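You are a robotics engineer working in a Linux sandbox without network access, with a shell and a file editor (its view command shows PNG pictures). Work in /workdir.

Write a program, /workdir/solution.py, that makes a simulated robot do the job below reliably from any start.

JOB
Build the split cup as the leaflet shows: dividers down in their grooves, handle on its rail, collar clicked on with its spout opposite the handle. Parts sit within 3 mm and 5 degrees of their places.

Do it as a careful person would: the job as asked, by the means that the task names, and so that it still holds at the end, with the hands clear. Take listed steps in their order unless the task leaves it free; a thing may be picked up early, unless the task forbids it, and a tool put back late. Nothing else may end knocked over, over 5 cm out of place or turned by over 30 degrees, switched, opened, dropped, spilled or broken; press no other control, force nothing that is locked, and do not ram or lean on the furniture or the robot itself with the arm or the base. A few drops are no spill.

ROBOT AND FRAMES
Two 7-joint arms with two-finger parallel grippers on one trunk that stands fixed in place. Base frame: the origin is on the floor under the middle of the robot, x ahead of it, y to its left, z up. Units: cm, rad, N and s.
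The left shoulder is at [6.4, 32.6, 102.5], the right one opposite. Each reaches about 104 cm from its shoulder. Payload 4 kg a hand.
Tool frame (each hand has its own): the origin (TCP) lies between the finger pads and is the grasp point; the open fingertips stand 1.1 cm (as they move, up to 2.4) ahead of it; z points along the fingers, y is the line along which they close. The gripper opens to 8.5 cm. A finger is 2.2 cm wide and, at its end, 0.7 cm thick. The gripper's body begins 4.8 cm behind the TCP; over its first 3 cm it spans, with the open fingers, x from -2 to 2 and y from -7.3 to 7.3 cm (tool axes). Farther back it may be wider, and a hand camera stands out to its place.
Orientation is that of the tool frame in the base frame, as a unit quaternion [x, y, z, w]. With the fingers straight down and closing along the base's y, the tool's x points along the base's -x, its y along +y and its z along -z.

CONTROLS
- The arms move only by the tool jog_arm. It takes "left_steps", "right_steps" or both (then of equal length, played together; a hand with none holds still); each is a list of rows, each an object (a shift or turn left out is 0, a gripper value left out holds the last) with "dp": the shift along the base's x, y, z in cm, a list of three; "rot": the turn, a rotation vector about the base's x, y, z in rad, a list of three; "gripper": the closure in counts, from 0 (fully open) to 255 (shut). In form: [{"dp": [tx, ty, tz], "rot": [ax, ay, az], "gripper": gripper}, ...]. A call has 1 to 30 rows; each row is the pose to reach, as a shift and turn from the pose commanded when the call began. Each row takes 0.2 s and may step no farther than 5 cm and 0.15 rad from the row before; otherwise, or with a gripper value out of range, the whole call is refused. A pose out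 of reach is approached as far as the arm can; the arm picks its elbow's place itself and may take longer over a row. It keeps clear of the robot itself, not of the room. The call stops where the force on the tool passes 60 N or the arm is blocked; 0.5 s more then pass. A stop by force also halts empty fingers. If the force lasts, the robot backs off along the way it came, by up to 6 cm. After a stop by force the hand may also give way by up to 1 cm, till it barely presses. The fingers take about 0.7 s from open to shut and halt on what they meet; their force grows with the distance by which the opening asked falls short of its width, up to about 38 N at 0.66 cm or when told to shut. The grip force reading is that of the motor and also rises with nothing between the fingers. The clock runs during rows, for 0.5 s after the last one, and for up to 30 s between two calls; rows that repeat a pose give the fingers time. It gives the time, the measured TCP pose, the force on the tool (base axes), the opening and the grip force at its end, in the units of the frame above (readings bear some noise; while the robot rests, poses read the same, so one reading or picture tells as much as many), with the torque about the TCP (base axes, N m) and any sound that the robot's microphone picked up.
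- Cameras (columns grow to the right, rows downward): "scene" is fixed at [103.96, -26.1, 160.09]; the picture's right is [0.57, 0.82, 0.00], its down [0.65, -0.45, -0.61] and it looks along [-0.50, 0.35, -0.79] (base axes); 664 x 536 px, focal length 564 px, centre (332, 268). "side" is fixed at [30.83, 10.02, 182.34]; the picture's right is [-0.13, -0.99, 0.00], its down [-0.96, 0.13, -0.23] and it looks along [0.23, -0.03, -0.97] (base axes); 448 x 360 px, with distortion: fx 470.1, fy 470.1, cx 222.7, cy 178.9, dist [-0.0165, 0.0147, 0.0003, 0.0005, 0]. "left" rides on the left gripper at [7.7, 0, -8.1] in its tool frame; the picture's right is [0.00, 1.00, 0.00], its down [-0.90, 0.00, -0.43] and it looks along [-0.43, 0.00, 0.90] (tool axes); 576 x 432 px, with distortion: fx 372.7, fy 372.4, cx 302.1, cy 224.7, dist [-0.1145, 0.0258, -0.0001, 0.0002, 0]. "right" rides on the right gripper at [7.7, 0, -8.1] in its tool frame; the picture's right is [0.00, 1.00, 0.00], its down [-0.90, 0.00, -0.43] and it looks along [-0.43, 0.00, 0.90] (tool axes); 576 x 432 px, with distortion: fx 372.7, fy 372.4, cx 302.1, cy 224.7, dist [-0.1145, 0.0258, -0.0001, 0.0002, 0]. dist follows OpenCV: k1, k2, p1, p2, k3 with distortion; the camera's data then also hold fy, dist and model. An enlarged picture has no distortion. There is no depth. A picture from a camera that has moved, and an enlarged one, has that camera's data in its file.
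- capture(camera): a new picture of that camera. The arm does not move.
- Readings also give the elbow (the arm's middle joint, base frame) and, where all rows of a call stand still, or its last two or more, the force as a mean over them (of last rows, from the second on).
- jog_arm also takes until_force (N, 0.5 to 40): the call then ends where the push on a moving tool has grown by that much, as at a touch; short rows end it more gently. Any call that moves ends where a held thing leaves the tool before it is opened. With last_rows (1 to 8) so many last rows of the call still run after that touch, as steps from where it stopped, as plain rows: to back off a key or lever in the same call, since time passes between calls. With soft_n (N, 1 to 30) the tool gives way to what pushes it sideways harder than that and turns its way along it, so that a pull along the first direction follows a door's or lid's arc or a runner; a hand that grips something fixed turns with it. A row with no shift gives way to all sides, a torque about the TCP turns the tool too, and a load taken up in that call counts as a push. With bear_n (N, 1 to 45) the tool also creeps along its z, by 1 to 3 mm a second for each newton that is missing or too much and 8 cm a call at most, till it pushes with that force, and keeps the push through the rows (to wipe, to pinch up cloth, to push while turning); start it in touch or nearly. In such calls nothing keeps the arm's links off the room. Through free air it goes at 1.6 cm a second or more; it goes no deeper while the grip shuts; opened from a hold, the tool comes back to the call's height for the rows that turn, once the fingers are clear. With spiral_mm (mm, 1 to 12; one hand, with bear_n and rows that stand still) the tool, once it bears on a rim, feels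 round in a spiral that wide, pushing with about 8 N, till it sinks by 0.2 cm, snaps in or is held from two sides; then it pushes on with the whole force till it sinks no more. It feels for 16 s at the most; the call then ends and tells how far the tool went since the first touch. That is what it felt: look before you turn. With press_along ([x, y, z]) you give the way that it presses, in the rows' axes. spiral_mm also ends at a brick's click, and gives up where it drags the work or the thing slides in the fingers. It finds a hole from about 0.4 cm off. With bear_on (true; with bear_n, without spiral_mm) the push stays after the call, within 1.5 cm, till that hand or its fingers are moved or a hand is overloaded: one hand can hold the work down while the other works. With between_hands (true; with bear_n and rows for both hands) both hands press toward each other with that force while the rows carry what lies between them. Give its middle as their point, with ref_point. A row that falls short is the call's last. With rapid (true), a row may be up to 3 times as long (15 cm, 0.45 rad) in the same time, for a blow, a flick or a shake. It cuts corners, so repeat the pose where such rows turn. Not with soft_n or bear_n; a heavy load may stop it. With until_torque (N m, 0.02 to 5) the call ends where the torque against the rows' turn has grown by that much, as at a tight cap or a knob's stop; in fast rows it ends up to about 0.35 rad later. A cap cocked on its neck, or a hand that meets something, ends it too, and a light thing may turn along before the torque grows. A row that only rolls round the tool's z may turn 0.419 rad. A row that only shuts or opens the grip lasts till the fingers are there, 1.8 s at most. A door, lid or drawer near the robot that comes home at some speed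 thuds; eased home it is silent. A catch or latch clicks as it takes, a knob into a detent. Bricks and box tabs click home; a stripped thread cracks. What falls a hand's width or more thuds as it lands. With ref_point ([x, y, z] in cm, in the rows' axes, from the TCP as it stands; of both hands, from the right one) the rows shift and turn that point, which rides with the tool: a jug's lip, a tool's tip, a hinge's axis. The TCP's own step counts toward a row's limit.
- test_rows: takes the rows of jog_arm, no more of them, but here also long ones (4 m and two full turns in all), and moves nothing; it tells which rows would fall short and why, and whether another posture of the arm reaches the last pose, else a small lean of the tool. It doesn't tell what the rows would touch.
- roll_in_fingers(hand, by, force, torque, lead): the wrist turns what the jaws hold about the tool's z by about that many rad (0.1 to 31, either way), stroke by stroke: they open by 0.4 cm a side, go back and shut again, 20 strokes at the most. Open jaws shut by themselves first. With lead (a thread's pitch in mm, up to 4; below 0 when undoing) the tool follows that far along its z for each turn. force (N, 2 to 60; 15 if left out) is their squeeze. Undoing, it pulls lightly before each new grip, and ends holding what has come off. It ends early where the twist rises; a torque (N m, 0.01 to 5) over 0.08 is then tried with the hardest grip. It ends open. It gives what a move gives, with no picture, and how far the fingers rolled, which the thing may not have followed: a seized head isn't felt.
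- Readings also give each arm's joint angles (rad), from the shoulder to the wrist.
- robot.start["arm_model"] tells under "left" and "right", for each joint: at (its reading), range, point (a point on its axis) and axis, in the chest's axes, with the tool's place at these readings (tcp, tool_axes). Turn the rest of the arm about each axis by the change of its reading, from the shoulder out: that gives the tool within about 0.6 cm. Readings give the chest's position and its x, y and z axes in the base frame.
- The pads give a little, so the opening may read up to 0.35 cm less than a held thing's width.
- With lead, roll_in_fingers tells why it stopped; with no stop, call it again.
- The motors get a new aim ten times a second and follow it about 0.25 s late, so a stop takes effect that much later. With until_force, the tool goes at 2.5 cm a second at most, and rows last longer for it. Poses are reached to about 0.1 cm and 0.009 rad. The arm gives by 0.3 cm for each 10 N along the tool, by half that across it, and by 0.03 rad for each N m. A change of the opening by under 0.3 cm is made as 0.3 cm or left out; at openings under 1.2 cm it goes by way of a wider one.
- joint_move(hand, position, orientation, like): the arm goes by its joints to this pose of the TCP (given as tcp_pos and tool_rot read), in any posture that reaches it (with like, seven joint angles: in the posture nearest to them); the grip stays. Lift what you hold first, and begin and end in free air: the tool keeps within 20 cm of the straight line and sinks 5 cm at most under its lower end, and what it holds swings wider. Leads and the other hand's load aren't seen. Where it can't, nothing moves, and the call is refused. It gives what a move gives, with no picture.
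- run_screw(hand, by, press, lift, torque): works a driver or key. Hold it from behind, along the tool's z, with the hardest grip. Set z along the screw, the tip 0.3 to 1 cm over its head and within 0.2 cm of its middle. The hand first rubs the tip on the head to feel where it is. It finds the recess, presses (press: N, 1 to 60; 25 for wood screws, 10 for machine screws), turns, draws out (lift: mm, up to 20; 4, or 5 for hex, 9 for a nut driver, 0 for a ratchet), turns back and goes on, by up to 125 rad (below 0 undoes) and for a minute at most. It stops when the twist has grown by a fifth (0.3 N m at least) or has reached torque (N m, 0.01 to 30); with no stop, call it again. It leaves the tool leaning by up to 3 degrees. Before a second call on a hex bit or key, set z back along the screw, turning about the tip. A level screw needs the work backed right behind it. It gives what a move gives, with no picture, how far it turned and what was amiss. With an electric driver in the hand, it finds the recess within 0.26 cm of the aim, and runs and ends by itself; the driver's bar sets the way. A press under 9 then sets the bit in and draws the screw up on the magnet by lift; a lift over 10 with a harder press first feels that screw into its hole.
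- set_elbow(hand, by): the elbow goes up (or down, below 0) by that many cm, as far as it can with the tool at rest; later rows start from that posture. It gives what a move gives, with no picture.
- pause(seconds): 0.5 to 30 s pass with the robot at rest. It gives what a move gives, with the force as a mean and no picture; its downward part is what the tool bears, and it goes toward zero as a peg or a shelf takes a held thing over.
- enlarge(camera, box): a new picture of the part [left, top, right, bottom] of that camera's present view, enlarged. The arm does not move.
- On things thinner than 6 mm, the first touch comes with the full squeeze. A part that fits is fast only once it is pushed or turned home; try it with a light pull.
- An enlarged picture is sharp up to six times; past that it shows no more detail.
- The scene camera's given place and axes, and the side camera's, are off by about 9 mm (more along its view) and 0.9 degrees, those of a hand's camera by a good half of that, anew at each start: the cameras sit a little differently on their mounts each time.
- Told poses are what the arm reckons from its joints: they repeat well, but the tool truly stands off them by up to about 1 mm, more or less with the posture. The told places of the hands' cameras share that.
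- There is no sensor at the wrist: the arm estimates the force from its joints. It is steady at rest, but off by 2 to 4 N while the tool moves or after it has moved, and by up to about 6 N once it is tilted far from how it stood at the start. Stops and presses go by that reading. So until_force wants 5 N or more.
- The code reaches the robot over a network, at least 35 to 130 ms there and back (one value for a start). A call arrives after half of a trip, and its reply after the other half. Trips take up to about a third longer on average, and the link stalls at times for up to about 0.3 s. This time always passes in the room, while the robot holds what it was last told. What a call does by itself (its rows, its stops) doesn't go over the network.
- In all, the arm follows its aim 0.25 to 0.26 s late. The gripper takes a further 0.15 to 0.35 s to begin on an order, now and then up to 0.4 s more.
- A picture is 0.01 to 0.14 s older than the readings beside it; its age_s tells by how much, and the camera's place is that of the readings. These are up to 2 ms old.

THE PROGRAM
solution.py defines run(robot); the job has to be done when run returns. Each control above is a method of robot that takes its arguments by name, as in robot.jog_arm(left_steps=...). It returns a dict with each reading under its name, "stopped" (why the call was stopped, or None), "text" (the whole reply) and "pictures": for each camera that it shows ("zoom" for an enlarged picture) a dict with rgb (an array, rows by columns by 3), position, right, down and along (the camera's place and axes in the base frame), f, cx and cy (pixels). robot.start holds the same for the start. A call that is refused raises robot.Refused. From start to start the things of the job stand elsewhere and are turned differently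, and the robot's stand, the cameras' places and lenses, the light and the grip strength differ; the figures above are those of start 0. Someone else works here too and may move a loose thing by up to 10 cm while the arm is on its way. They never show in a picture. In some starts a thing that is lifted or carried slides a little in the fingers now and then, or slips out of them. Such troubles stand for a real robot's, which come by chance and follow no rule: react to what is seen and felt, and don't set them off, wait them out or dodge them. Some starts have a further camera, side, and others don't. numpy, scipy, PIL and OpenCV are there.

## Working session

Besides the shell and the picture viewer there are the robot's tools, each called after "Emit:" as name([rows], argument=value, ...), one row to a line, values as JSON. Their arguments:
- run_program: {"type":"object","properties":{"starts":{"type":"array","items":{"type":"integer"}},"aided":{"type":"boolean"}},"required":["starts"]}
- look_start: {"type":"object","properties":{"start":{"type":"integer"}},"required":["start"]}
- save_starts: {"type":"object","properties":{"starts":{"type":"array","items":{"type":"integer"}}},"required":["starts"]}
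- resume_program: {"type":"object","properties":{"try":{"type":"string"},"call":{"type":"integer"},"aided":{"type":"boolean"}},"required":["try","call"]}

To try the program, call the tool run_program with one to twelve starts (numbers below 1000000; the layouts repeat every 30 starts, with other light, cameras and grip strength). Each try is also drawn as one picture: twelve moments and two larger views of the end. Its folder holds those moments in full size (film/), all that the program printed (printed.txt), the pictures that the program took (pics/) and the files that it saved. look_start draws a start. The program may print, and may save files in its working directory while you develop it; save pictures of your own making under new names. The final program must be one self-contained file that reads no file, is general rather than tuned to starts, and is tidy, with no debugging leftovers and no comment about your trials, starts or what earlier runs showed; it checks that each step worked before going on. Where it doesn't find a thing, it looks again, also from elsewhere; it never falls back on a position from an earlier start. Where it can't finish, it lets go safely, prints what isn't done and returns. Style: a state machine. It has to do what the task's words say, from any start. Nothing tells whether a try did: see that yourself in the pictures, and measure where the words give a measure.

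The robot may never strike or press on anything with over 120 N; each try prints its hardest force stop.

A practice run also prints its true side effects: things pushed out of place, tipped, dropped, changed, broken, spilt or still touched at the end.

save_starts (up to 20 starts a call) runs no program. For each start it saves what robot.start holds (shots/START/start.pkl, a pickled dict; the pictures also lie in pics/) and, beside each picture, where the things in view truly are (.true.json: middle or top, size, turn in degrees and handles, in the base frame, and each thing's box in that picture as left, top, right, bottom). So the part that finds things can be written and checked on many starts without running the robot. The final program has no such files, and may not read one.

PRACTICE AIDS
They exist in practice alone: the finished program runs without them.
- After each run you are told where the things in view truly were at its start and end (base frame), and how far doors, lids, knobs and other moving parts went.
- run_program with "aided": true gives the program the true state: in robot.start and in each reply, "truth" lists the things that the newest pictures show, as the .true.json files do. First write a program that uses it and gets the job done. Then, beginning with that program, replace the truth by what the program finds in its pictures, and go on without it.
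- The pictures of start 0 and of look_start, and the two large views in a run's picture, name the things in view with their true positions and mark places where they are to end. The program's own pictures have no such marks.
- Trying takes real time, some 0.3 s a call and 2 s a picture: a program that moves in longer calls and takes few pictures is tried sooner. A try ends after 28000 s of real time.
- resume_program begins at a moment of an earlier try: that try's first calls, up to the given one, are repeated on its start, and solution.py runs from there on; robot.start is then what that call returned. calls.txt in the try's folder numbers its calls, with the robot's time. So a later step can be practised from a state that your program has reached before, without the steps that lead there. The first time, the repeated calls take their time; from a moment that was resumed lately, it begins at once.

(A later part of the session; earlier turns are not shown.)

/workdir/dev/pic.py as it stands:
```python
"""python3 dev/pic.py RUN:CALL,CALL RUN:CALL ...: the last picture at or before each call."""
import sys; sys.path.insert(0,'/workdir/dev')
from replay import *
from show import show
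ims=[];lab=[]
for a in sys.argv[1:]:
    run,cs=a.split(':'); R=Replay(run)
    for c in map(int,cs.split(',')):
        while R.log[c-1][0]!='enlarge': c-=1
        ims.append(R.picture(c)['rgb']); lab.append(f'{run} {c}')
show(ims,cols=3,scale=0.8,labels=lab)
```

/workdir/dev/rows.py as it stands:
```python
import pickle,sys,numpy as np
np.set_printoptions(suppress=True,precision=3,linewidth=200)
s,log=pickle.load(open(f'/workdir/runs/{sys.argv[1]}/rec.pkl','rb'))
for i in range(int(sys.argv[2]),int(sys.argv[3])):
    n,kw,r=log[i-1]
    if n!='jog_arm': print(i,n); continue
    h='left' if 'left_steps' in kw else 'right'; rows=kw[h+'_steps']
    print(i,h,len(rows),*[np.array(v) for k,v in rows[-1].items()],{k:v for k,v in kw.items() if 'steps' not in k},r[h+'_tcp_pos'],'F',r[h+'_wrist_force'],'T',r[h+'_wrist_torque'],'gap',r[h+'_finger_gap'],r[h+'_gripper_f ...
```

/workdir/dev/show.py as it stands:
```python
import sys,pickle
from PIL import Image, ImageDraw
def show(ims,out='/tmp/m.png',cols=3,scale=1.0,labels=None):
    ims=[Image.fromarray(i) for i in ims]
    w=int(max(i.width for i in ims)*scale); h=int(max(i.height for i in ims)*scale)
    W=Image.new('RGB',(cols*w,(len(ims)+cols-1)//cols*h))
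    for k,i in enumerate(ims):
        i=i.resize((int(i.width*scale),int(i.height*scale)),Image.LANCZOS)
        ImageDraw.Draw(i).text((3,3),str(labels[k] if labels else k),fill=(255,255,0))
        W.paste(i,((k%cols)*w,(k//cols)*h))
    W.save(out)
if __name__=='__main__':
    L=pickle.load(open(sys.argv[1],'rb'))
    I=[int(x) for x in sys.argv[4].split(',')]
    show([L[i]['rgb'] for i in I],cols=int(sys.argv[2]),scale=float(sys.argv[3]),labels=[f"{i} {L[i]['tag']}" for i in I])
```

```bash
cd /workdir && python3 dev/rows.py 047_start101 129 143 | cut -c1-330; grep -n "INJECT" runs/047_start101/notes.txt; grep -h "lower -0.3" runs/0[34]*/notes.txt | awk -F't \\[' '{split($2,a,"]"); n=split(a[1],b," "); if (b[3]>0.3) print}' | cut -c1-150; grep -l "did not go down" runs/*/notes.txt; python3 dev/pic.py 047_start101:127,128,168,176,177
```

```text
129 left 1 [ 0.016  0.027 -0.017] [ 0.002 -0.001  0.002] {} [66.12, 4.51, 95.48] F [1.0, -1.3, -0.6] T [0.28, 0.1, 0.18] gap 0.24 29.9 206.0 []
130 left 1 [0. 0. 0.] [ 0. -0.  0.] {} [66.12, 4.52, 95.48] F [1.0, -1.3, -0.8] T [0.27, 0.12, 0.19] gap 0.24 29.7 206.8 []
131 left 13 [ 0.   0.  -1.8] [-0.  0. -0.] {'until_force': 7.0} [66.12, 4.55, 93.69] F [-0.5, -0.3, -0.8] T [0.04, -0.22, 0.13] gap 0.24 29.7 210.1 []
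132 left 18 [ 0.001  0.    -7.1  ] [ 0. -0.  0.] {'until_force': 10} [66.17, 4.5, 88.9] F [-1.2, -0.2, 0.4] T [0.18, -0.14, 0.22] gap 0.24 30.1 213.8 ['stopped in row 15 (left hand): the force on the tool changed by as much as was asked; the commanded pose now lies on the']
133 left 6 [-0.077  0.083 -2.243] [-0.003 -0.002  0.002] {'until_force': 15} [66.2, 4.48, 88.9] F [-0.8, 0.0, 0.8] T [0.03, 0.02, 0.27] gap 0.24 30.6 215.5 ['stopped in row 5 (left hand): the force on the tool changed by as much as was asked; the commanded pose now lies on the ']
134 test_rows
135 test_rows
136 right 13 [-19.882 -47.15    9.239] [ 0.267  0.556 -1.504] {} [35.99, -45.93, 107.94] F [-0.6, 0.0, 0.1] T [-0.02, -0.02, -0.04] gap 8.52 0.1 219.8 []
137 left 5 [0.    0.    7.162] [-0.  0.  0.] {} [66.12, 4.48, 95.98] F [0.5, -0.6, -3.6] T [0.05, 0.0, 0.13] gap 0.24 30.3 221.4 []
138 test_rows
139 left 5 [4.931 6.3   0.   ] [-0.  0. -0.] {} [71.0, 10.87, 96.07] F [0.6, 0.0, -2.2] T [0.05, 0.03, 0.15] gap 0.24 30.0 223.5 []
140 left 4 [ 0.    0.   -3.48] [-0.     0.004  0.469] {} [71.03, 10.87, 92.55] F [-0.4, -0.7, -1.6] T [0.14, -0.05, 0.05] gap 0.24 29.9 225.0 []
141 left 10 [-5.718 17.26   0.   ] [ 0. -0. -0.] {} [65.34, 28.07, 92.56] F [0.2, -2.0, -1.8] T [-0.03, -0.07, 0.07] gap 0.24 30.1 227.6 []
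142 left 3 [-4.2  0.   0. ] [-0.  0.  0.] {} [61.08, 28.13, 92.63] F [0.7, -2.6, -1.1] T [0.12, 0.04, 0.11] gap 0.24 30.5 228.8 []
5:[4] INJECT {'name': np.str_('pink divider'), 'rows': 15, 'done': False}
393:[522] INJECTED at [64.16 36.1  82.04] yaw 89.0 tilt 0.1
[279] lower -0.3 (0, 0) True t [ 0.01 -0.09  0.34] r [-0.21 -0.13  0.02] [-1.8  0.2  0.8] [ 0.04 -0.2   0.16]
[280] lower -0.3 (0, 0) False t [ 0.03 -0.06  0.33] r [ 0.05 -0.16  0.  ] [-2.2  1.1  8.1] [ 0.09 -0.22  0.14]
[360] lower -0.3 (0, 0) True t [ 0.   -0.04  0.66] r [-0.31  0.02  0.06] [-0.6  1.4  1.9] [ 0.   -0.08  0.14]
[361] lower -0.3 (0, 0) False t [ 0.01 -0.09  0.66] r [-0.21 -0.04  0.06] [-2.3  2.6 13.9] [-0.04  0.02  0.13]
[775] lower -0.3 (0, 0) True t [-0.07  0.11  0.74] r [-0.05  0.29  0.27] [ 0.  -0.6 -0.7] [ 0.05 -0.16  0.17]
[776] lower -0.3 (0, 0) True t [0.07 0.11 0.64] r [ 0.49  0.08 -0.14] [ 1.  -1.8 -0.5] [0.04 0.04 0.04]
[246] lower -0.3 (0, 0) t [0.09 0.07 0.34] r [ 0.11 -0.18 -0.19] [ 0.  -1.8  1.8] [ 0.32 -0.07  0.16]
[247] lower -0.3 (0, 0) t [0.06 0.1  0.33] r [ 0.11 -0.18 -0.19] [-1.3 -1.6 10.8] [ 0.12 -0.05  0.18]
[322] lower -0.3 (0, 0) t [ 0.03 -0.04  0.7 ] r [ 0.25 -0.14  0.01] [1.4 1.5 2.8] [-0.22  0.19 -0.05]
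[323] lower -0.3 (0, 0) t [ 0.01 -0.13  0.69] r [-0.19  0.01  0.01] [-0.1  1.8 15.8] [-0.09  0.43  0.04]
[463] lower -0.3 (0, 0) t [ 0.01 -0.01  0.57] r [ 0.03 -0.36 -0.04] [ 0.5 -1.6  1.4] [0.22 0.13 0.25]
[464] lower -0.3 (0, 0) t [-0.04  0.11  0.59] r [ 0.34  0.12 -0.07] [-1.3 -2.5 11.9] [-0.01  0.32  0.11]
[132] lower -0.3 (0, 0) t [-0.02 -0.07  1.94] r [ 0.17 -0.12 -0.11] [-1.2 -0.2  0.4] [ 0.18 -0.14  0.22]
[133] lower -0.3 (0, 0) t [-0.04 -0.2   1.94] r [-0.34 -0.07 -0.05] [-0.8  0.   0.8] [0.03 0.02 0.27]
runs/028_start33/notes.txt
runs/047_start101/notes.txt
```

View /tmp/m.png

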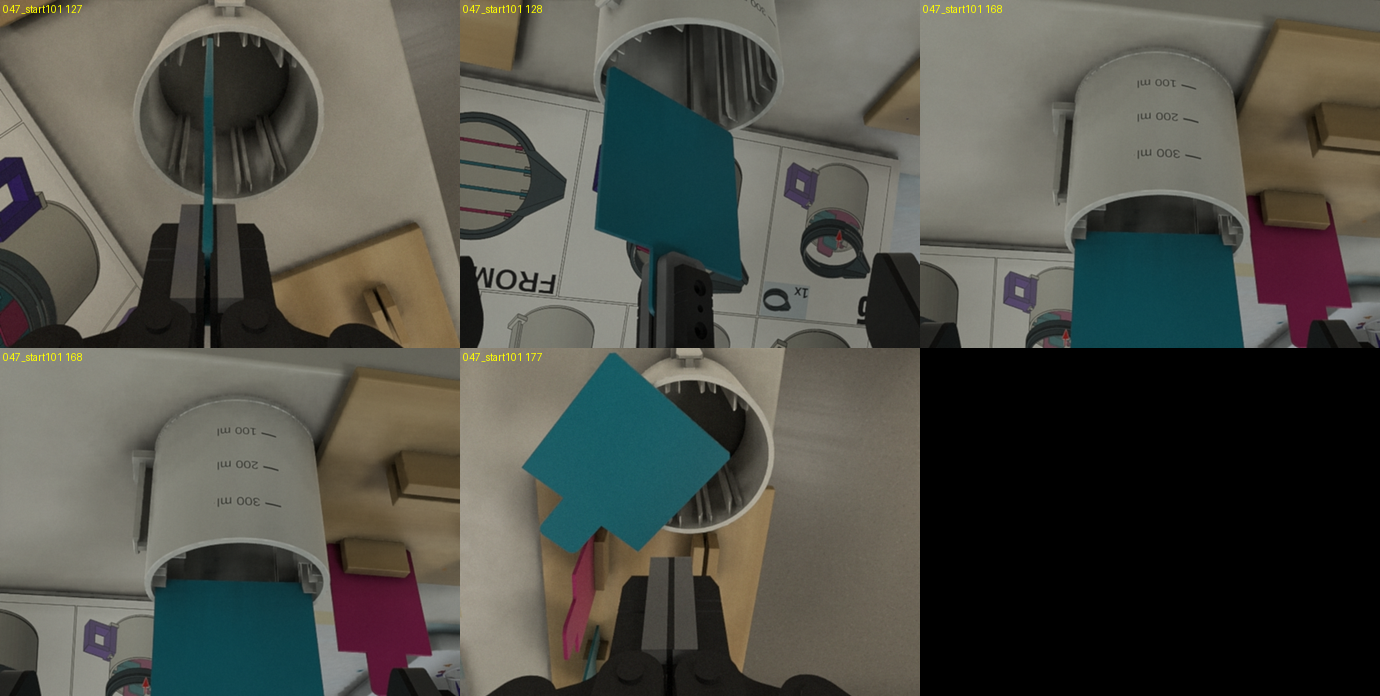

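```bash
cd /workdir && wc -l src/*.py && cat src/i_job.py | sed -n 1,420p
```

```text
   101 src/a_geom.py
    80 src/b_shape.py
   138 src/c_parts.py
   258 src/d_fit.py
   185 src/e_find.py
   217 src/f_arm.py
   187 src/g_things.py
   323 src/h_bench.py
   744 src/i_job.py
  2233 total
# ---------------------------------------------------------------- the job

SURVEY_POSES = ((45, 0, 114, 0), (56, 14, 112, 0), (50, 30, 114, 15))  # x, y outward, z, heading
CUP_VIEWS = ((30, 25, 34), (70, 5, 28), (115, 15, 25), (170, -25, 22), (220, 0, 23),
             (270, 10, 21), (315, 28, 28))  # heading from the bearing, pitch, distance
PART_VIEWS = ((28, 27), (60, 2), (125, 10), (-35, 15))  # heading from the part's face, pitch
RAIL_HEADING, FARTHEST_CUP = rad(-115), 67.5
ABOVE, HOVER, PINCH_DEPTH, MOST_SLIDE = 3.0, 0.5, 0.8, 2.0
TOUCH = 7.0
PROBES = ((0, 0), (0, 0.13), (0, -0.13), (0.11, 0), (-0.11, 0), (0, 0.25), (0, -0.25))
PUSHES = ((10, 0.5), (15, 1.6))  # force, and how far short of its aim the part may stop at that force
FINE, NEAR, ROUGH, WIDE = (0.2, 0.1), (0.4, 0.2, 0.1), (0.6, 0.4, 0.2), (1.5, 0.8, 0.4, 0.2, 0.1)
HELD_GUESSES = ((0, 0, FINE), (0, 0, NEAR), (0.6, 0, NEAR), (1.2, 0, NEAR), (0, 0, WIDE),  # sunk, swung
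                *((sunk, swung, WIDE) for sunk in (0.5, 1.7, 3) for swung in (0, 18, -18)))
PRESS_STEP, PRESS_DEPTH = 0.2, 3.0
HELD_SPREAD = (0.6, 0.05, 0.6, 0.015, 0.2, 0.015)
SLID = (0.5, 0.5, 0.08, 1e-4, 1e-4, 1e-4)
NUDGED = (0.15, 0.15, 0.08, 1e-4, 1e-4, 0.02)
LOOSE = (0.2, 0.2, 0.2, 0.02, 0.02, 0.02)
TABLE_LEVELS, CUP_LEVELS = (0, 0.45, 0.9, 2.0, 3.3), np.arange(0.4, 11.5, 0.7)  # where a part may rest
PATIENCE = 30  # setbacks and detours
MISHAPS = (Setback, ValueError, IndexError, TypeError)  # the latter arise from pictures that show too little


class Goal(NamedTuple):
    """A pose to take a thing to, and how awkward it is to go on from there."""

    frame: np.ndarray
    then: object = None  # the state that takes it there
    twin: np.ndarray = None  # if this is its seat, how it is turned in it
    cost: float = 0.0


class Plan(NamedTuple):
    """Which arm takes a thing by which grasp, and where to."""

    arm: Arm
    grasp: Grasp
    goal: Goal
    cost: float


def cheapest(plans):
    return min((plan for plan in plans if plan and plan.cost < math.inf),
               key=lambda plan: plan.cost, default=None)


class Job:
    """The state machine: each state is a method that returns the next one."""

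    def __init__(self, robot):
        self.link = Link(robot)
        self.bench = Bench(self.link)
        self.cup = self.bench.cup
        self.overview = []
        self.calibrated = []
        self.thing = self.plan = None
        self.views = []
        self.surveys = 0
        self.patience = PATIENCE

    def run(self):
        state = self.unfold
        while state and self.patience > 0:
            note("STATE", state.__name__, self.thing and self.thing.name, "t", self.link.readings["t"])
            try:
                state = state()
            except MISHAPS as setback:
                note("" if isinstance(setback, Setback) else "CRASH " + _tb.format_exc())
                print(f"setback in {state.__name__}: {setback}")
                state, self.patience = self.recover, self.patience - 1
        if state:
            self.give_up()

    def holders(self):
        return [arm for arm in self.bench.arms if arm.load]

    def free_arms(self):
        return [arm for arm in self.bench.arms if not arm.load]

    @staticmethod
    def nearest(thing, arms):
        return min(arms, key=lambda arm: math.dist(thing.centre, arm.shoulder))

    # ---- getting to know the bench

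    def unfold(self):
        for arm in self.bench.arms:
            arm.unfold()
        return self.survey

    def survey(self):
        """Takes wide pictures from high up and finds the leaflet, the cup and the parts."""
        bench, views = self.bench, []
        aside = np.array([2, -3, 1]) * (0, -1, 1)[self.surveys % 3]
        self.surveys += 1
        for arm in self.free_arms():
            bench.make_way(arm)
            arm.grip(OPEN)
            for *place, heading in SURVEY_POSES:
                place = (place + aside) * (1, arm.side, 1)
                bench.travel(arm, tool_down(place, rad(heading) * arm.side, rad(13)))
                views.append(bench.view(arm))
        bench.leaflet = bench.leaflet or find_leaflet(
            [(a, b) for a, b in itertools.pairwise(views) if a.mount is b.mount])
        if bench.leaflet is None:
            raise Setback("the leaflet was not found")
        bench.set_cup(self.find_cup(views))
        if not self.calibrated:
            bench.table = self.cup.frame[2, 3]
        self.overview = views if len(views) > len(SURVEY_POSES) else []
        self.map_bench()
        return self.inspect if self.nearest(self.cup, self.free_arms()) in self.calibrated else self.calibrate

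    def find_cup(self, views):
        """Roughly where the cup stands, told by the collar that covers it or by its rim."""
        bench, collar, last_seen = self.bench, self.bench.collar, self.cup.frame
        turn = UP * (0 if last_seen is None else heading_of(last_seen[:3, 0]))
        if self.thing is collar:
            rest, grid = shift(z=bench.table) @ collar.seat, Grid(self.cup.centre - 12, self.cup.centre + 12, 0.5)
            score, frame = search(collar.shape, collar.tint, [rest], views, grid)[0]
            note("collar on cup", score, desc(frame), off(collar, frame))
            if score > 0.58:
                return pose((*frame[:2, 3], bench.table), turn)
        tables = np.array([bench.table] if self.calibrated else TABLE_HEIGHTS)
        grid = Grid((35, -50), (self.leaflet_foot(tables.mean()), 50), 0.2)
        score, rim = find_rim(views, grid, tables + CUP_HEIGHT)
        note("rim", score, rim)
        if score > 0.2:
            return pose(rim - UP * CUP_HEIGHT, turn)
        if self.thing not in bench.parts:
            raise Setback("the cup was not found")
        return last_seen

    def leaflet_foot(self, z):
        normal, offset = self.bench.leaflet
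        return -(offset + normal[2] * z) / normal[0]

    def map_bench(self, known=()):
        """Finds the table's edge, the boards and, roughly, the loose parts in the overview."""
        bench, views = self.bench, self.overview
        if not views:
            return
        foot = self.leaflet_foot(bench.table)
        if self.cup.seat is None:
            bench.edge = find_table_edge(views, Grid((foot - 35, -25), (foot - 16, 35), 0.4), bench.table)
        grid = bench.grid = Grid((bench.edge, -60), (foot, 60), 0.5)
        masks = [tint_mask(view, "wood").astype(np.float32) for view in views]
        wood = grid.blend(views, masks, bench.table + BOARD_THICKNESS, doubt=0.1) > 0.35
        bench.wood = fill_boards(wood)
        loose = [part for part in bench.parts if not part.seated and part not in known]
        for part in loose:
            part.frame = None
        for _, alike in itertools.groupby(loose, key=lambda part: part.tint):
            self.find_loose(list(alike))
        standing = [part.frame for part in bench.dividers
                    if part in loose and part.frame is not None and part.frame[2, 2] > 0.99]
        if len(standing) == len(bench.dividers) or not bench.slots:
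            bench.slots = [pose(frame[:3, 3], UP * heading_of(frame[:3, 0])) for frame in standing]
        note("table", bench.table, "edge", bench.edge, "foot", foot)

    def find_loose(self, alike):
        """Finds parts that look alike in the overview, and puts the handiest of them first."""
        bench, grid, views = self.bench, self.bench.grid, self.overview
        likely = np.where(bench.wood, 1, 0.88) * (grid.distance(self.cup.frame[:3, 3]) > 5)
        missed = [part.missed for part in alike if part.missed is not None]
        for place in missed:
            likely[grid.distance(place) < 5] *= 0.8
        for part in alike:
            lies = part.lies if self.thing in alike else part.lies[:2]
            rests = [part.resting(way, bench.table + 0.6) for way in lies]
            found = search(part.shape, part.tint, rests, views, grid, likely, bench.look_alikes(part))
            if found[0][0] > 0.33:
                bench.block(views, bench.bodies())
                guesses = part.distinct([frame for score, frame in found if score > 0.8 * found[0][0]])
                tilted, agreement = fit_any(part.model, views, guesses, ROUGH[:2])
                level = fit(part.model, views, guesses[0], UPRIGHT, ROUGH[:2])
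                part.frame, _ = best_fit([(guesses[0], 0.5), level, (tilted, agreement - 0.1)])
                note("coarse", part.name, round(found[0][0], 2), desc(part.frame), round(_, 2), off(part, part.frame))
        seen = sorted((part for part in alike if part.frame is not None), key=lambda part: (
            any(math.dist(part.centre, place) < 1 for place in missed), part.centre[0]))
        for part, frame in itertools.zip_longest(alike, [part.frame for part in seen]):
            part.frame = frame

    def calibrate(self):
        """Goes round the empty cup with a hand's camera, to measure it and how that camera sits."""
        bench, cup, views = self.bench, self.cup, []
        arm = self.nearest(cup, [arm for arm in bench.arms if arm not in self.calibrated])
        bench.make_way(arm)
        for standpoint in CUP_VIEWS:
            views.append(self.look_at_cup(arm, *standpoint, margin=1.5))
            bench.block(views, [])
            centre_on_rim(views[-1], cup.frame)
            frame, _ = fit(bench.cup_model(RIM), views, cup.frame, UNTURNED, ROUGH, mount=arm.mount)
            agreement = fit(bench.cup_model(RIM), views[-1:], frame, SLID, FINE)[1]
            note("view", round(agreement, 2), desc(frame), mdesc(arm.mount.error))
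            if agreement < 0.5:
                arm.mount.error = np.eye(4)
                raise Setback("the cup is not where it was")
            bench.set_cup(frame)
        self.measure_cup(views, arm.mount)
        bench.table = cup.frame[2, 3]
        self.calibrated.append(arm)
        self.map_bench()
        return self.choose

    def inspect(self):
        """Measures the cup anew from close by, and sees whether the part in work is in or on it."""
        bench, cup, part = self.bench, self.cup, self.thing
        arm = self.nearest(cup, self.free_arms())
        bench.make_way(arm)
        views = self.views = [self.look_at_cup(arm, *standpoint, margin=4) for standpoint in CUP_VIEWS[:3]]
        missing = part in bench.parts and not self.holders()
        if missing:
            part.seated, part.frame = False, None
            self.measure_loose(part, cup.centre)
        bench.block(views, bench.bodies(but=(cup,)))
        frame, agreement = best_fit([fit(model, views, shift(*aside) @ cup.frame, UNTURNED, ROUGH)
                                     for model in (bench.cup_model(RIM)[:1], bench.cup_model(RIM))
                                     for aside in ((0, 0), (0.9, 0), (-0.9, 0), (0, 0.9), (0, -0.9))])
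        if agreement < 0.7 and part is cup:  # it may have come down on a board's edge
            frame, agreement = fit(bench.cup_model(RIM), views, frame, TILTED, WIDE)
        note("inspect", round(agreement, 2), desc(frame))
        if agreement < 0.45:
            raise Setback("the cup is not where it was")
        bench.set_cup(frame)
        self.measure_cup(views)
        on_cup = missing and (self.settle(part, views) or part.frame is not None)
        self.map_bench(known=[part] if on_cup else [])
        return self.choose

    def look_at_cup(self, arm, turn, pitch, distance, margin):
        heading = arm.bearing(self.cup.centre) + arm.side * rad(turn)
        return self.bench.look(arm, self.cup, heading, rad(pitch), distance, margin)

    def measure_cup(self, views, mount=None):
        """Finds how the cup is turned, and then its exact pose."""
        bench, cup, groups = self.bench, self.cup, (RIM, RIBS)
        bench.block(views, [(cup.shape, cup.frame)])
        turned = best_turn(bench.cup_model(RIBS, RAIL), cup.frame, views)
        turned, _ = best_fit([bench.fit_cup(views, turned @ spin(z=turn), groups, UPRIGHT, (0.15,))
                              for turn in (0, 0.05, -0.05)])
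        bench.fit_cup(views, turned, groups, UPRIGHT, (0.15, 0.1), mount=mount)
        note("mount", views[0].mount is bench.arms[0].mount and "left" or "right", mdesc(views[0].mount.error), "-", desc(cup.frame), off(cup, cup.frame))

    def settle(self, part, views):
        """Tells from the pictures whether the part sits in its place."""
        clicked = part is self.bench.collar and self.link.snapped
        part.seated = self.bench.shows_seated(views, part) or clicked
        self.bench.set_cup(self.cup.frame)
        return part.seated

    # ---- deciding what comes next

    def choose(self):
        bench, cup, self.overview = self.bench, self.cup, []
        if self.holders():
            return self.plan.goal.then
        empty = not any(part.frame is not None and bench.is_over_cup(part.centre) for part in bench.parts)
        if cup.seat is None or (empty and any(np.greater(apart(cup.frame, cup.seat), (1.5, rad(20))))):
            self.thing = cup
            return self.plan_cup
        if len(self.calibrated) < 2:
            return self.calibrate
        self.thing = next((part for part in bench.parts if not part.seated), bench.collar)
        if not self.thing.seated:
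            return self.locate
        return self.finish if self.link.snapped else self.press

    def plan_cup(self):
        """Picks a bare spot that both arms reach well, with the rail toward the robot."""
        bench = self.bench
        spots, room = bench.level_spots(6.5, but=(self.cup,))
        if len(spots) == 0:
            raise Setback("there is no free spot for the cup")
        awkward = bench.reach(spots) + 1.3 * bench.brink(spots) + 2 * np.maximum(0, 12 - room)
        awkward += np.maximum(0, spots[:, 0] - FARTHEST_CUP)
        self.cup.seat = pose(spots[awkward.argmin()], (0, 0, RAIL_HEADING))
        self.plan = self.best_plan(self.cup, self.calibrated, [Goal(self.cup.seat, self.set_down)], rise=1.5)
        if self.plan is None:
            raise Setback("the cup is out of reach")
        self.views = []
        return self.approach

    def locate(self):
        """Measures the part from close by and plans how to take it."""
        bench, part = self.bench, self.thing
        if part.frame is None:
            raise Setback(f"the {part.name} was not found")
        arm = self.nearest(part, bench.arms)
        bench.make_way(arm)
        bearing, self.views = arm.bearing(part.centre), []
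        face = wrap(2 * (heading_of(part.frame[:3, 1]) - bearing)) / 2
        for turn, pitch in PART_VIEWS:
            heading = bearing + np.clip(face, -0.4, 0.4) + arm.side * rad(turn)
            self.views = self.views[-1:] + [bench.look(arm, part, heading, rad(pitch), 26, margin=3)]
            if len(self.views) == 2 and self.measure_loose(part, part.centre):
                break
        else:
            part.missed = part.centre
            raise Setback(f"the {part.name} is not where it was")
        self.plan = self.plan_part(part)
        if self.plan is None:
            part.missed = part.centre
            raise Setback(f"the {part.name} cannot be taken as it lies")
        return self.approach

    def guess_poses(self, part, centre):
        """The likeliest poses of the part near this point in the latest close views."""
        bench, views = self.bench, self.views
        levels, reach = (CUP_LEVELS, 4.5) if bench.is_over_cup(centre) else (TABLE_LEVELS, 3)
        rests = [part.resting(way, bench.table + z) for way in part.lies for z in levels]
        grid = Grid(centre - reach, centre + reach, 0.2)
        found = search(part.shape, part.tint, rests, views, grid, others=bench.look_alikes(part))
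        guesses = part.distinct([frame for _, frame in found])
        if part is not bench.collar:
            return guesses
        tilts = [np.eye(4)] + [pose(UP * 0.4, rad(10) * toward(rad(way))) for way in range(0, 360, 60)]
        ring, _ = best_fit([fit([Edges(part.shape, (BODY,))], views, guesses[0] @ tilt, TILTED,
                                (1.0, 0.7, 0.4, 0.2)) for tilt in tilts])
        turned = [best_turn([Edges(part.shape, groups)], ring, views, 2.5) for groups in ((SPOUT,), None)]
        return [*turned, ring]

    def measure_loose(self, part, centre):
        """Fits the part, near this point, to the latest close views. Returns whether they show it."""
        taken = [apply(frame, part.middle) for _, frame in self.bench.look_alikes(part)]
        frame, agreement = fit_any(
            part.model, self.views, self.guess_poses(part, centre), (0.6, 0.4, 0.2, 0.1),
            lambda frame: all(math.dist(apply(frame, part.middle), place) > 0.7 for place in taken))
        note("loose", part.name, round(agreement, 2), agreement and desc(frame), agreement and off(part, frame))
        if agreement < 0.72:
            return False
        part.frame = max((frame @ twin for twin in part.twins), key=lambda twin: twin[2, 2])
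        return True

    def effort(self, arm, thing, frames, opening):
        """How awkward these tool poses are; infinite if one is out of reach or not clear."""
        strain = max(arm.strain(frame) for frame in frames)
        if strain > 1:
            return math.inf
        room = self.bench.clearance(arm, frames, opening, but=(thing,))
        return 4 * strain ** 2 + max(0, 0.6 - room) if room > 0.05 else math.inf

    def best_plan(self, thing, arms, goals, rise, source=None, grasps=None):
        """The easiest way to take the thing from the source to one of the goals, or None."""
        bench, best = self.bench, None
        source = thing.frame if source is None else source
        lift = shift(z=bench.lift_height(thing, source))
        grasps = sorted(thing.grasps if grasps is None else grasps, key=lambda grasp: grasp.cost)
        for grasp, arm in itertools.product(grasps, arms):
            if best and best.cost <= grasp.cost + min(goal.cost for goal in goals):
                break
            take = source @ grasp.frame
            if take[2, 2] > -0.3 or arm.strain(take) > 1:
                continue
            ends = [(goal, [shift(z=z) @ goal.frame @ grasp.held for z in (0, rise)]) for goal in goals]
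            ends = [(goal, poses) for goal, poses in ends
                    if poses[0][2, 2] < -0.3 and max(map(arm.strain, poses)) <= 1]
            if not ends or bench.clearances(arm, [take], grasp.width, but=(thing,))[0] < 0:
                continue
            approach = [take, take @ shift(z=-BACK_OFF)]
            if bench.other(arm).load and bench.separation(arm, approach, grasp.opening)[0] < 0.3:
                continue
            cost = grasp.cost + self.effort(arm, thing, [*approach, lift @ take], grasp.opening)
            if cost < (best.cost if best else math.inf):
                best = cheapest([best] + [
                    Plan(arm, grasp, goal, cost + goal.cost + self.effort(arm, thing, poses, grasp.width)
                         + 0.3 * abs(arm.posture(take)[2] - arm.posture(poses[0])[2]))
                    for goal, poses in ends])
        return best

    def plan_part(self, part):
        """The most direct of the plans that bring the part nearer to its seat, or None."""
        restage = self.plan_hand_over if part.pinches else self.plan_standing
        return (self.plan_seating(part, self.bench.arms) or restage(part)
                or self.plan_sliding(part) or self.plan_laying(part))

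    def plan_seating(self, part, arms, source=None):
        seats = [Goal(self.cup.frame @ shift(z=part.drop) @ part.seat @ twin, self.align, twin)
                 for twin in part.twins]
        return self.best_plan(part, arms, seats, part.entry + ABOVE, source)

    def stages(self, part, arms, frames, then):
        """As goals, those of the poses from which one of these arms can take the part to its seat."""
        plans = [self.plan_seating(part, arms, frame) for frame in frames]
        return [Goal(frame, then, cost=plan.cost) for frame, plan in zip(frames, plans) if plan]

    def free_spots(self, part):
        """A few level spots near the part, in reach and with room round them, the best first."""
        bench = self.bench
        spots, room = bench.level_spots(np.ptp(part.box[:, 0]) / 2 + 2, but=(part,), on_wood=True)
        awkward = bench.reach(spots) + 2 * bench.brink(spots) + 3 * np.maximum(0, 11 - room)
        awkward += np.linalg.norm(spots - part.centre, axis=1)
        return spots[awkward.argsort()][:60:12]

    def plan_standing(self, part):
        """A plan to stand the part on a free spot from which it can be taken to its seat."""
        arms, lying = self.bench.arms, part.frame
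        for x, y, z in self.free_spots(part):
            goals = self.stages(part, arms, [shift(x, y) @ part.resting(spin(z=rad(turn)), z)
                                             for turn in range(0, 360, 30)], self.set_down)
            plans = [self.best_plan(part, arms, goals, ABOVE, lying @ twin) for twin in part.twins]
            for twin, plan in zip(part.twins, plans):
                if plan and plan is cheapest(plans):
                    part.frame = lying @ twin
                    return plan
        return None

    def plan_hand_over(self, part):
        """A plan to lift the fallen part and hold its tab out to the other hand, close by."""
        bench, (x, y, _) = self.bench, part.centre
        if not self.best_plan(part, bench.arms, [Goal(part.frame)], 0, grasps=part.pinches):
            return None
        spots = [np.array([max(x, bench.edge + 8), y, bench.table + 1]), *self.free_spots(part)]
        places = [spot + UP * height for spot in spots for height in (5, 8, 11, 15)]
        for place in sorted(places, key=lambda place: math.dist(place, part.centre) + place[2]):
            plans = []
            for taker in bench.arms:
                frames = [pose(place, UP * rad(turn) * taker.side) @ spin(y=rad(45)) @ spin(z=rad(face))
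                          @ shift(z=-3) for turn in (65, 90, 115) for face in (90, -90, 0, 180)]
```

```bash
cd /workdir && cat src/i_job.py | sed -n 420,744p
```

```text
                          @ shift(z=-3) for turn in (65, 90, 115) for face in (90, -90, 0, 180)]
                goals = [goal._replace(cost=goal.cost + 2 * apart(goal.frame, part.frame)[1])
                         for goal in self.stages(part, [taker], frames, self.hand_over)]
                plans.append(self.best_plan(part, [bench.other(taker)], goals, ABOVE, grasps=part.pinches))
            if cheapest(plans):
                return cheapest(plans)
        return None

    def open_lies(self, part, frames, then):
        """As goals, those of the lying poses at which the part is easily picked up."""
        easy = [grasp for grasp in part.pinches if abs(grasp.frame[1, 2]) > 0.98] or part.grasps
        plans = [self.best_plan(part, self.bench.arms, [Goal(frame)], 0, frame, easy) for frame in frames]
        centres = np.array([apply(frame, part.middle) for frame in frames]).reshape(-1, 3)
        far = (np.linalg.norm(centres - part.centre, axis=1) + self.bench.reach(centres)) / 4
        return [Goal(frame, then, cost=3 * plan.cost + cost)
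                for frame, plan, cost in zip(frames, plans, far) if plan]

    def plan_sliding(self, part):
        """A plan to slide the hemmed-in part, if it lies flat, to where there is room round it."""
        if not part.touches or abs(part.frame[2, 1]) < 0.99:
            return None
        bench, steps = self.bench, (0, 2, -2, 4.5, -4.5, 7, -7)
        frames = [pose(part.centre + (x, y, 0), UP * rad(turn)) @ pose(-part.centre) @ part.frame
                  for x, y, turn in itertools.product(steps, steps, range(-90, 91, 30))
                  if x >= min(0, bench.edge + 7 - part.centre[0])]
        goals = self.open_lies(part, [frame for frame in frames if bench.can_slide(part, frame)], self.slide)
        goals = sorted(goals, key=lambda goal: goal.cost)[:8]
        return self.best_plan(part, bench.arms, goals, ABOVE, grasps=part.touches)

    def plan_laying(self, part):
        """A plan to take the hemmed-in part out and lay it down on a free spot."""
        frames = [shift(x, y) @ part.resting(spin(z=rad(turn)) @ spin(x=rad(tilt)), z)
                  for x, y, z in self.free_spots(part) for turn in range(0, 360, 45) for tilt in (90, -90)]
        return self.best_plan(part, self.bench.arms, self.open_lies(part, frames, self.set_down), ABOVE,
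                              grasps=[*part.end_pinches, *part.pinches])

    # ---- moving a thing

    def approach(self):
        """Brings the fingers in front of the thing, where it rests or in the other hand."""
        bench, thing, arm, grasp = self.bench, self.thing, self.plan.arm, self.plan.grasp
        note("plan", arm.name, round(self.plan.cost, 2), "grasp", mdesc(grasp.frame), grasp.width, "goal", desc(self.plan.goal.frame), self.plan.goal.then.__name__)
        grasp.cost += 1.5  # should this grasp fail, another one is preferred
        if not bench.other(arm).load:
            bench.make_way(arm)
        arm.grip(grasp.opening)
        bench.travel(arm, thing.frame @ grasp.frame @ shift(z=-BACK_OFF))
        self.confirm(arm, thing)
        arm.move(thing.frame @ grasp.frame @ shift(z=-BACK_OFF))
        return self.slide if grasp in thing.touches else self.pick

    def slide(self):
        """Bears lightly on the lying part and draws it along the table."""
        part, arm, goal = self.thing, self.plan.arm, self.plan.goal.frame
        touch = part.frame @ self.plan.grasp.frame
        arm.move(shift(z=HOVER) @ touch, pace=1.0)
        if not arm.feel(shift(z=-PINCH_DEPTH) @ touch, TOUCH - 1, pace=0.15):
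            raise Setback(f"the fingertips did not meet the {part.name}")
        note("touch", mdesc(inverse(touch) @ arm.frame), arm.reading("wrist_force"))
        arm.follow(straight(arm.aim, goal @ inverse(part.frame) @ arm.aim, 0.5),
                   bear_n=TOUCH, press_along=[0, 0, -1])
        note("slid", mdesc(inverse(goal @ self.plan.grasp.frame) @ arm.frame), arm.reading("wrist_force"))
        arm.aim, part.frame = arm.frame, goal
        arm.back_off()
        self.patience -= 1
        return self.locate

    def pick(self):
        """Grips the thing and lifts it, or has the other hand let go of it."""
        bench, thing, arm, grasp = self.bench, self.thing, self.plan.arm, self.plan.grasp
        other, pinch, take = bench.other(arm), grasp not in thing.grasps, thing.frame @ grasp.frame
        if arm.feel(take, TOUCH) and not pinch:
            arm.back_off()
            raise Setback(f"the fingers met something on their way to the {thing.name}")
        if pinch:
            arm.feel(take @ shift(z=PINCH_DEPTH), TOUCH - 1, pace=0.15)
            note("pinch", mdesc(inverse(take) @ arm.frame), arm.gap, arm.reading("wrist_force"))
        arm.grip(grasp.width - 1.3 if pinch else SHUT)
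        note("gripped", arm.gap, arm.reading("gripper_force"), arm.reading("wrist_force"), mdesc(inverse(take) @ arm.frame))
        if not max(0.5 * grasp.width, grasp.width - 1) < arm.gap < grasp.width + 0.6:
            arm.grip(grasp.opening)
            arm.back_off()
            raise Setback(f"the fingers did not close on the {thing.name}")
        arm.load, arm.grasp, arm.taken_from = thing, grasp, thing.frame
        arm.least_gap = max(arm.gap / 3, pinch * (grasp.width - 1))
        arm.in_hand = inverse(grasp.held @ inverse(take) @ arm.frame if pinch else grasp.held)
        if other.load:
            other.release()
        else:
            arm.move(shift(z=bench.lift_height(thing, thing.frame)) @ arm.aim, pace=0.7)
        note("lifted", arm.gap, arm.reading("wrist_force"))
        return self.plan.goal.then

    def confirm(self, arm, thing):
        """Measures the thing once more, with the camera of the hand that is about to take it."""
        bench, is_cup = self.bench, thing is self.cup
        view = bench.view(arm, surround(apply(thing.frame, thing.outline), 1.0))
        model = bench.cup_model(RIM, RIBS) if is_cup else thing.model
        for earlier in self.views:
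            earlier.looseness = 3.0
        frame, _ = fit(model, self.views + [view], thing.frame, NUDGED if is_cup else LOOSE, (0.4, 0.2, 0.1))
        agreement = agreement_at(model, [view], frame)
        note("before grasp", round(agreement, 2), mdesc(inverse(thing.frame) @ frame), off(thing, frame))
        if agreement < 0.4:
            raise Setback(f"the {thing.name} has been moved")
        thing.frame = frame

    def set_down(self):
        self.put(self.plan.arm, self.plan.goal.frame)
        self.patience -= 1
        return self.choose

    def put(self, arm, frame):
        """Sets what the hand holds down at this pose."""
        bench, thing, target = self.bench, arm.load, frame @ inverse(arm.in_hand)
        bench.make_way(arm)
        bench.travel(arm, bench.holding_over(arm, frame))
        arm.feel(shift(z=-0.4) @ target, TOUCH - 1, pace=0.25)
        note("set down", mdesc(inverse(frame) @ thing.frame), arm.gap)
        arm.release()
        thing.frame = frame

    def hand_over(self):
        """Holds the part out to the other hand and plans how that one takes it to its seat."""
        bench, part, giver = self.bench, self.thing, self.plan.arm
        taker = bench.other(giver)
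        bench.travel(giver, self.plan.goal.frame @ inverse(giver.in_hand))
        self.views = [bench.view(giver, surround(apply(part.frame, part.outline), 1.5))]
        if giver.grasp.width < 1:  # held by its faces, it shows this camera only its edge
            self.views.append(bench.look(taker, part, taker.bearing(part.centre), rad(28), 26))
        self.measure_held(giver, self.views)
        self.plan = self.plan_seating(part, [taker])
        if self.plan is None:
            raise Setback(f"the {part.name} cannot be handed over")
        return self.approach

    def sight_cup(self, arm, part):
        """Measures the cup anew with both cameras; returns their pictures of it and the part."""
        bench, cup = self.bench, self.cup
        points = np.vstack([apply(cup.frame, cup.shape.points[cup.shape.groups == OUTER_RIM]),
                            apply(part.frame, part.outline)])
        views = [bench.view(a, surround(points, 0.8)) for a in (arm, bench.other(arm))]
        views[1].looseness = 3.0
        before, groups = shift(z=bench.table - cup.frame[2, 3]) @ cup.frame, (RIM, RIBS, RAIL)
        slid, _ = fit(bench.cup_model(RIM), views, before, SLID, (0.9, 0.5))
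        guess, _ = best_fit([bench.fit_cup(views, guess, groups, NUDGED, (0.25, 0.15))
                             for guess in (before, slid)])
        _, agreement = bench.fit_cup(views, guess, groups, NUDGED, (0.25, 0.15, 0.1), register=True)
        note("cup", round(agreement, 2), mdesc(inverse(before) @ cup.frame), off(cup, cup.frame))
        if agreement < 0.3:
            bench.set_cup(before)
            raise Setback("the cup has been moved")
        return views

    def over_seat(self, height):
        """The pose of the part in work this far above its seat."""
        return self.cup.frame @ shift(z=height) @ self.thing.seat @ self.plan.goal.twin

    def align(self):
        """Holds the part just over its seat while the other hand's camera watches from the side."""
        bench, part, arm = self.bench, self.thing, self.plan.arm
        bench.make_way(arm)
        bench.travel(arm, self.over_seat(part.entry + ABOVE) @ inverse(arm.in_hand))
        self.watch(bench.other(arm), part)
        self.measure_held(arm, self.sight_cup(arm, part))
        aside = pose(self.cup.frame[:3, 0] * part.standoff)
        arm.move(aside @ self.over_seat(part.entry + ABOVE) @ inverse(arm.in_hand))
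        if arm.feel(aside @ self.over_seat(part.entry + HOVER) @ inverse(arm.in_hand), TOUCH):
            raise Setback(f"the {part.name} met something above its seat")
        for _ in range(4):
            self.measure_held(arm, self.sight_cup(arm, part))
            hover = self.over_seat(part.entry + HOVER)
            distance, angle = apart(hover, part.frame)
            arm.move(hover @ inverse(arm.in_hand), pace=0.5)
            if distance < 0.2 and angle < 0.03:
                return self.insert
        raise Setback(f"the {part.name} does not come to rest over its seat")

    def measure_held(self, arm, views):
        """Measures the part in the fingers, where it may have slid."""
        part, pivot, fits = arm.load, inverse(arm.in_hand), []
        for sunk, swung, spans in HELD_GUESSES:
            guess = shift(z=-sunk) @ arm.frame @ spin(y=rad(swung)) @ arm.in_hand
            fits.append(fit(part.model, views, guess, HELD_SPREAD, spans, pivot))
            if len(fits) > 2 and best_fit(fits)[1] > 0.8:
                break
        frame, agreement = best_fit(fits)
        note("held", round(agreement, 2), "moved", mdesc(inverse(part.frame) @ frame), "to seat", self.plan.goal.twin is not None and mdesc(inverse(self.over_seat(0)) @ frame), off(part, frame), [round(f[1], 2) for f in fits])
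        if agreement < 0.55:
            raise Setback(f"the {part.name} is not seen in the fingers")
        part.frame, arm.in_hand = frame, inverse(arm.frame) @ frame
        if apart(inverse(arm.in_hand), arm.grasp.held)[0] > MOST_SLIDE and part not in self.bench.dividers:
            raise Setback(f"the {part.name} has slid too far in the fingers")

    def watch(self, arm, part):
        bench, cup = self.bench, self.cup
        entry = cup.frame @ shift(z=part.entry) @ part.seat
        points = apply(entry, part.outline[part.outline[:, 2] < 3])
        across = min((heading_of(k * cup.frame[:3, 1]) for k in (1, -1)), key=abs)
        heading = (across + arm.bearing(cup.centre)) / 2
        arm.grip(OPEN)
        bench.face(arm, points, heading, rad(32), 27, but=(cup, *bench.parts))

    def insert(self):
        """Feels the part into its place, trying a little to the side where it lands on an edge."""
        part, arm = self.thing, self.plan.arm

        def tool_at(height, aside):
            return pose(self.cup.frame[:3, :2] @ aside) @ self.over_seat(height) @ inverse(arm.in_hand)

        def short_of(height, aside, force, pace):
            arm.feel(tool_at(height, aside), force, pace)
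            note("lower", round(height, 2), aside, mdesc(inverse(self.over_seat(0)) @ part.frame), arm.reading("wrist_force"), arm.reading("wrist_torque"))
            return part.frame[2, 3] - self.over_seat(height)[2, 3]

        self.link.snapped = False
        for probe in PROBES:
            arm.move(tool_at(part.entry + HOVER, probe), pace=0.5)
            if short_of(max(part.entry - 1.3, part.drop - 0.1), probe, TOUCH, 0.15) < 0.4:
                break
        else:
            raise Setback(f"the {part.name} did not enter")
        if not part.drop and all(short_of(-0.3, probe, force, 0.4) > slack for force, slack in PUSHES):
            raise Setback(f"the {part.name} did not go down")
        arm.release()
        part.seated = part is self.bench.collar
        return self.check

    def check(self):
        """Makes sure that the part sits in its place, and takes the watching arm away."""
        part, arm = self.thing, self.plan.arm
        if not self.settle(part, self.sight_cup(arm, part)):
            raise Setback(f"the {part.name} is not seen in its place")
        self.bench.make_way(arm)
        return self.choose

    def plan_press(self):
        """A pose in the collar's frame for each hand, at opposite points of its wall."""
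        bench, collar, plans = self.bench, self.bench.collar, []
        for angle in (45, 60, 90, 120, 135, 225, 240, 270, 300, 315):
            leftward, choices = collar.frame[1, :3] @ toward(rad(angle)), []
            if leftward < 0:
                continue
            for arm, side in zip(bench.arms, (0, 180)):
                choices.append(min(
                    ((touch, cost + self.effort(
                        arm, collar, [shift(z=z) @ collar.frame @ touch for z in (0, ABOVE)], SHUT))
                     for touch, cost in collar_presses(rad(angle + side))), key=lambda choice: choice[1]))
            touches, costs = zip(*choices)
            plans.append((touches, sum(costs) + 10 * (1 - leftward)))
        touches, cost = min(plans, key=lambda plan: plan[1])
        note("press plan", [round(p[1], 1) for p in plans], [mdesc(t) for t in touches])
        if cost == math.inf:
            raise Setback("the collar cannot be reached to press it home")
        return touches

    def press(self):
        """Presses the collar with both hands, at opposite sides, until it clicks."""
        bench, collar = self.bench, self.bench.collar
        touches = self.plan_press()
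        bench.withdraw()
        for arm, touch in zip(bench.arms, touches):
            arm.grip(SHUT)
            bench.travel(arm, shift(z=ABOVE) @ collar.frame @ touch)
        views = self.sight_cup(self.plan.arm, collar)
        seen, _ = fit(collar.model, views, collar.frame, NUDGED, NEAR)
        note("before press", _, mdesc(inverse(collar.frame) @ seen), off(collar, seen))
        if apart(seen, collar.frame)[1] > rad(4):
            raise Setback("the collar has turned on the cup")
        for arm, touch in zip(bench.arms, touches):
            arm.move(shift(z=HOVER) @ collar.frame @ touch, pace=1.0)
        for _ in range(round(PRESS_DEPTH / PRESS_STEP)):
            stopped = bench.lift_both(-PRESS_STEP)
            note("   press", [(mdesc(inverse(collar.frame @ t) @ a.frame), a.gap, a.reading("wrist_force")) for a, t in zip(bench.arms, touches)])
            if stopped or self.link.snapped:
                break
        for _ in range(3):
            bench.lift_both(min(4, (collar.frame @ touches[0])[2, 3] + ABOVE - bench.arms[0].aim[2, 3]))
        if not self.link.snapped:
            raise Setback("the collar did not click")
        return self.check

    # ---- ends

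    def let_go(self):
        """Lowers what a hand holds until it rests, and opens."""
        for arm in self.holders():
            arm.feel(shift(z=self.bench.table - arm.aim[2, 3]) @ arm.aim, TOUCH, pace=0.25)
            arm.release()

    def recover(self):
        """Takes the hands out of the work, to look at everything again.

        A divider held by its tab stays in the hand; anything else is put back and taken anew.
        """
        try:
            self.bench.withdraw()
            if any(arm.load not in self.bench.dividers or arm.grasp not in arm.load.grasps
                   for arm in self.holders()):
                self.put_back()
        except NoWay:
            self.let_go()
        self.bench.withdraw()
        return self.survey

    def finish(self):
        self.bench.withdraw()
        print("the split cup is built")

    def put_back(self):
        for arm in self.holders():
            self.put(arm, arm.taken_from)

    def give_up(self):
        """Puts down what is in hand, takes the arms away and tells what is left to do."""
        for step in (self.bench.withdraw, self.put_back, self.let_go, self.bench.withdraw):
            with contextlib.suppress(*MISHAPS):
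                step()
        undone = [f"{part.name} not in place" for part in self.bench.parts if not part.seated]
        undone += ["collar not clicked on"] * (not self.link.snapped)
        print("not done:", ", ".join(undone) or "the arms are not parked")


def run(robot):
    Job(robot).run()
```

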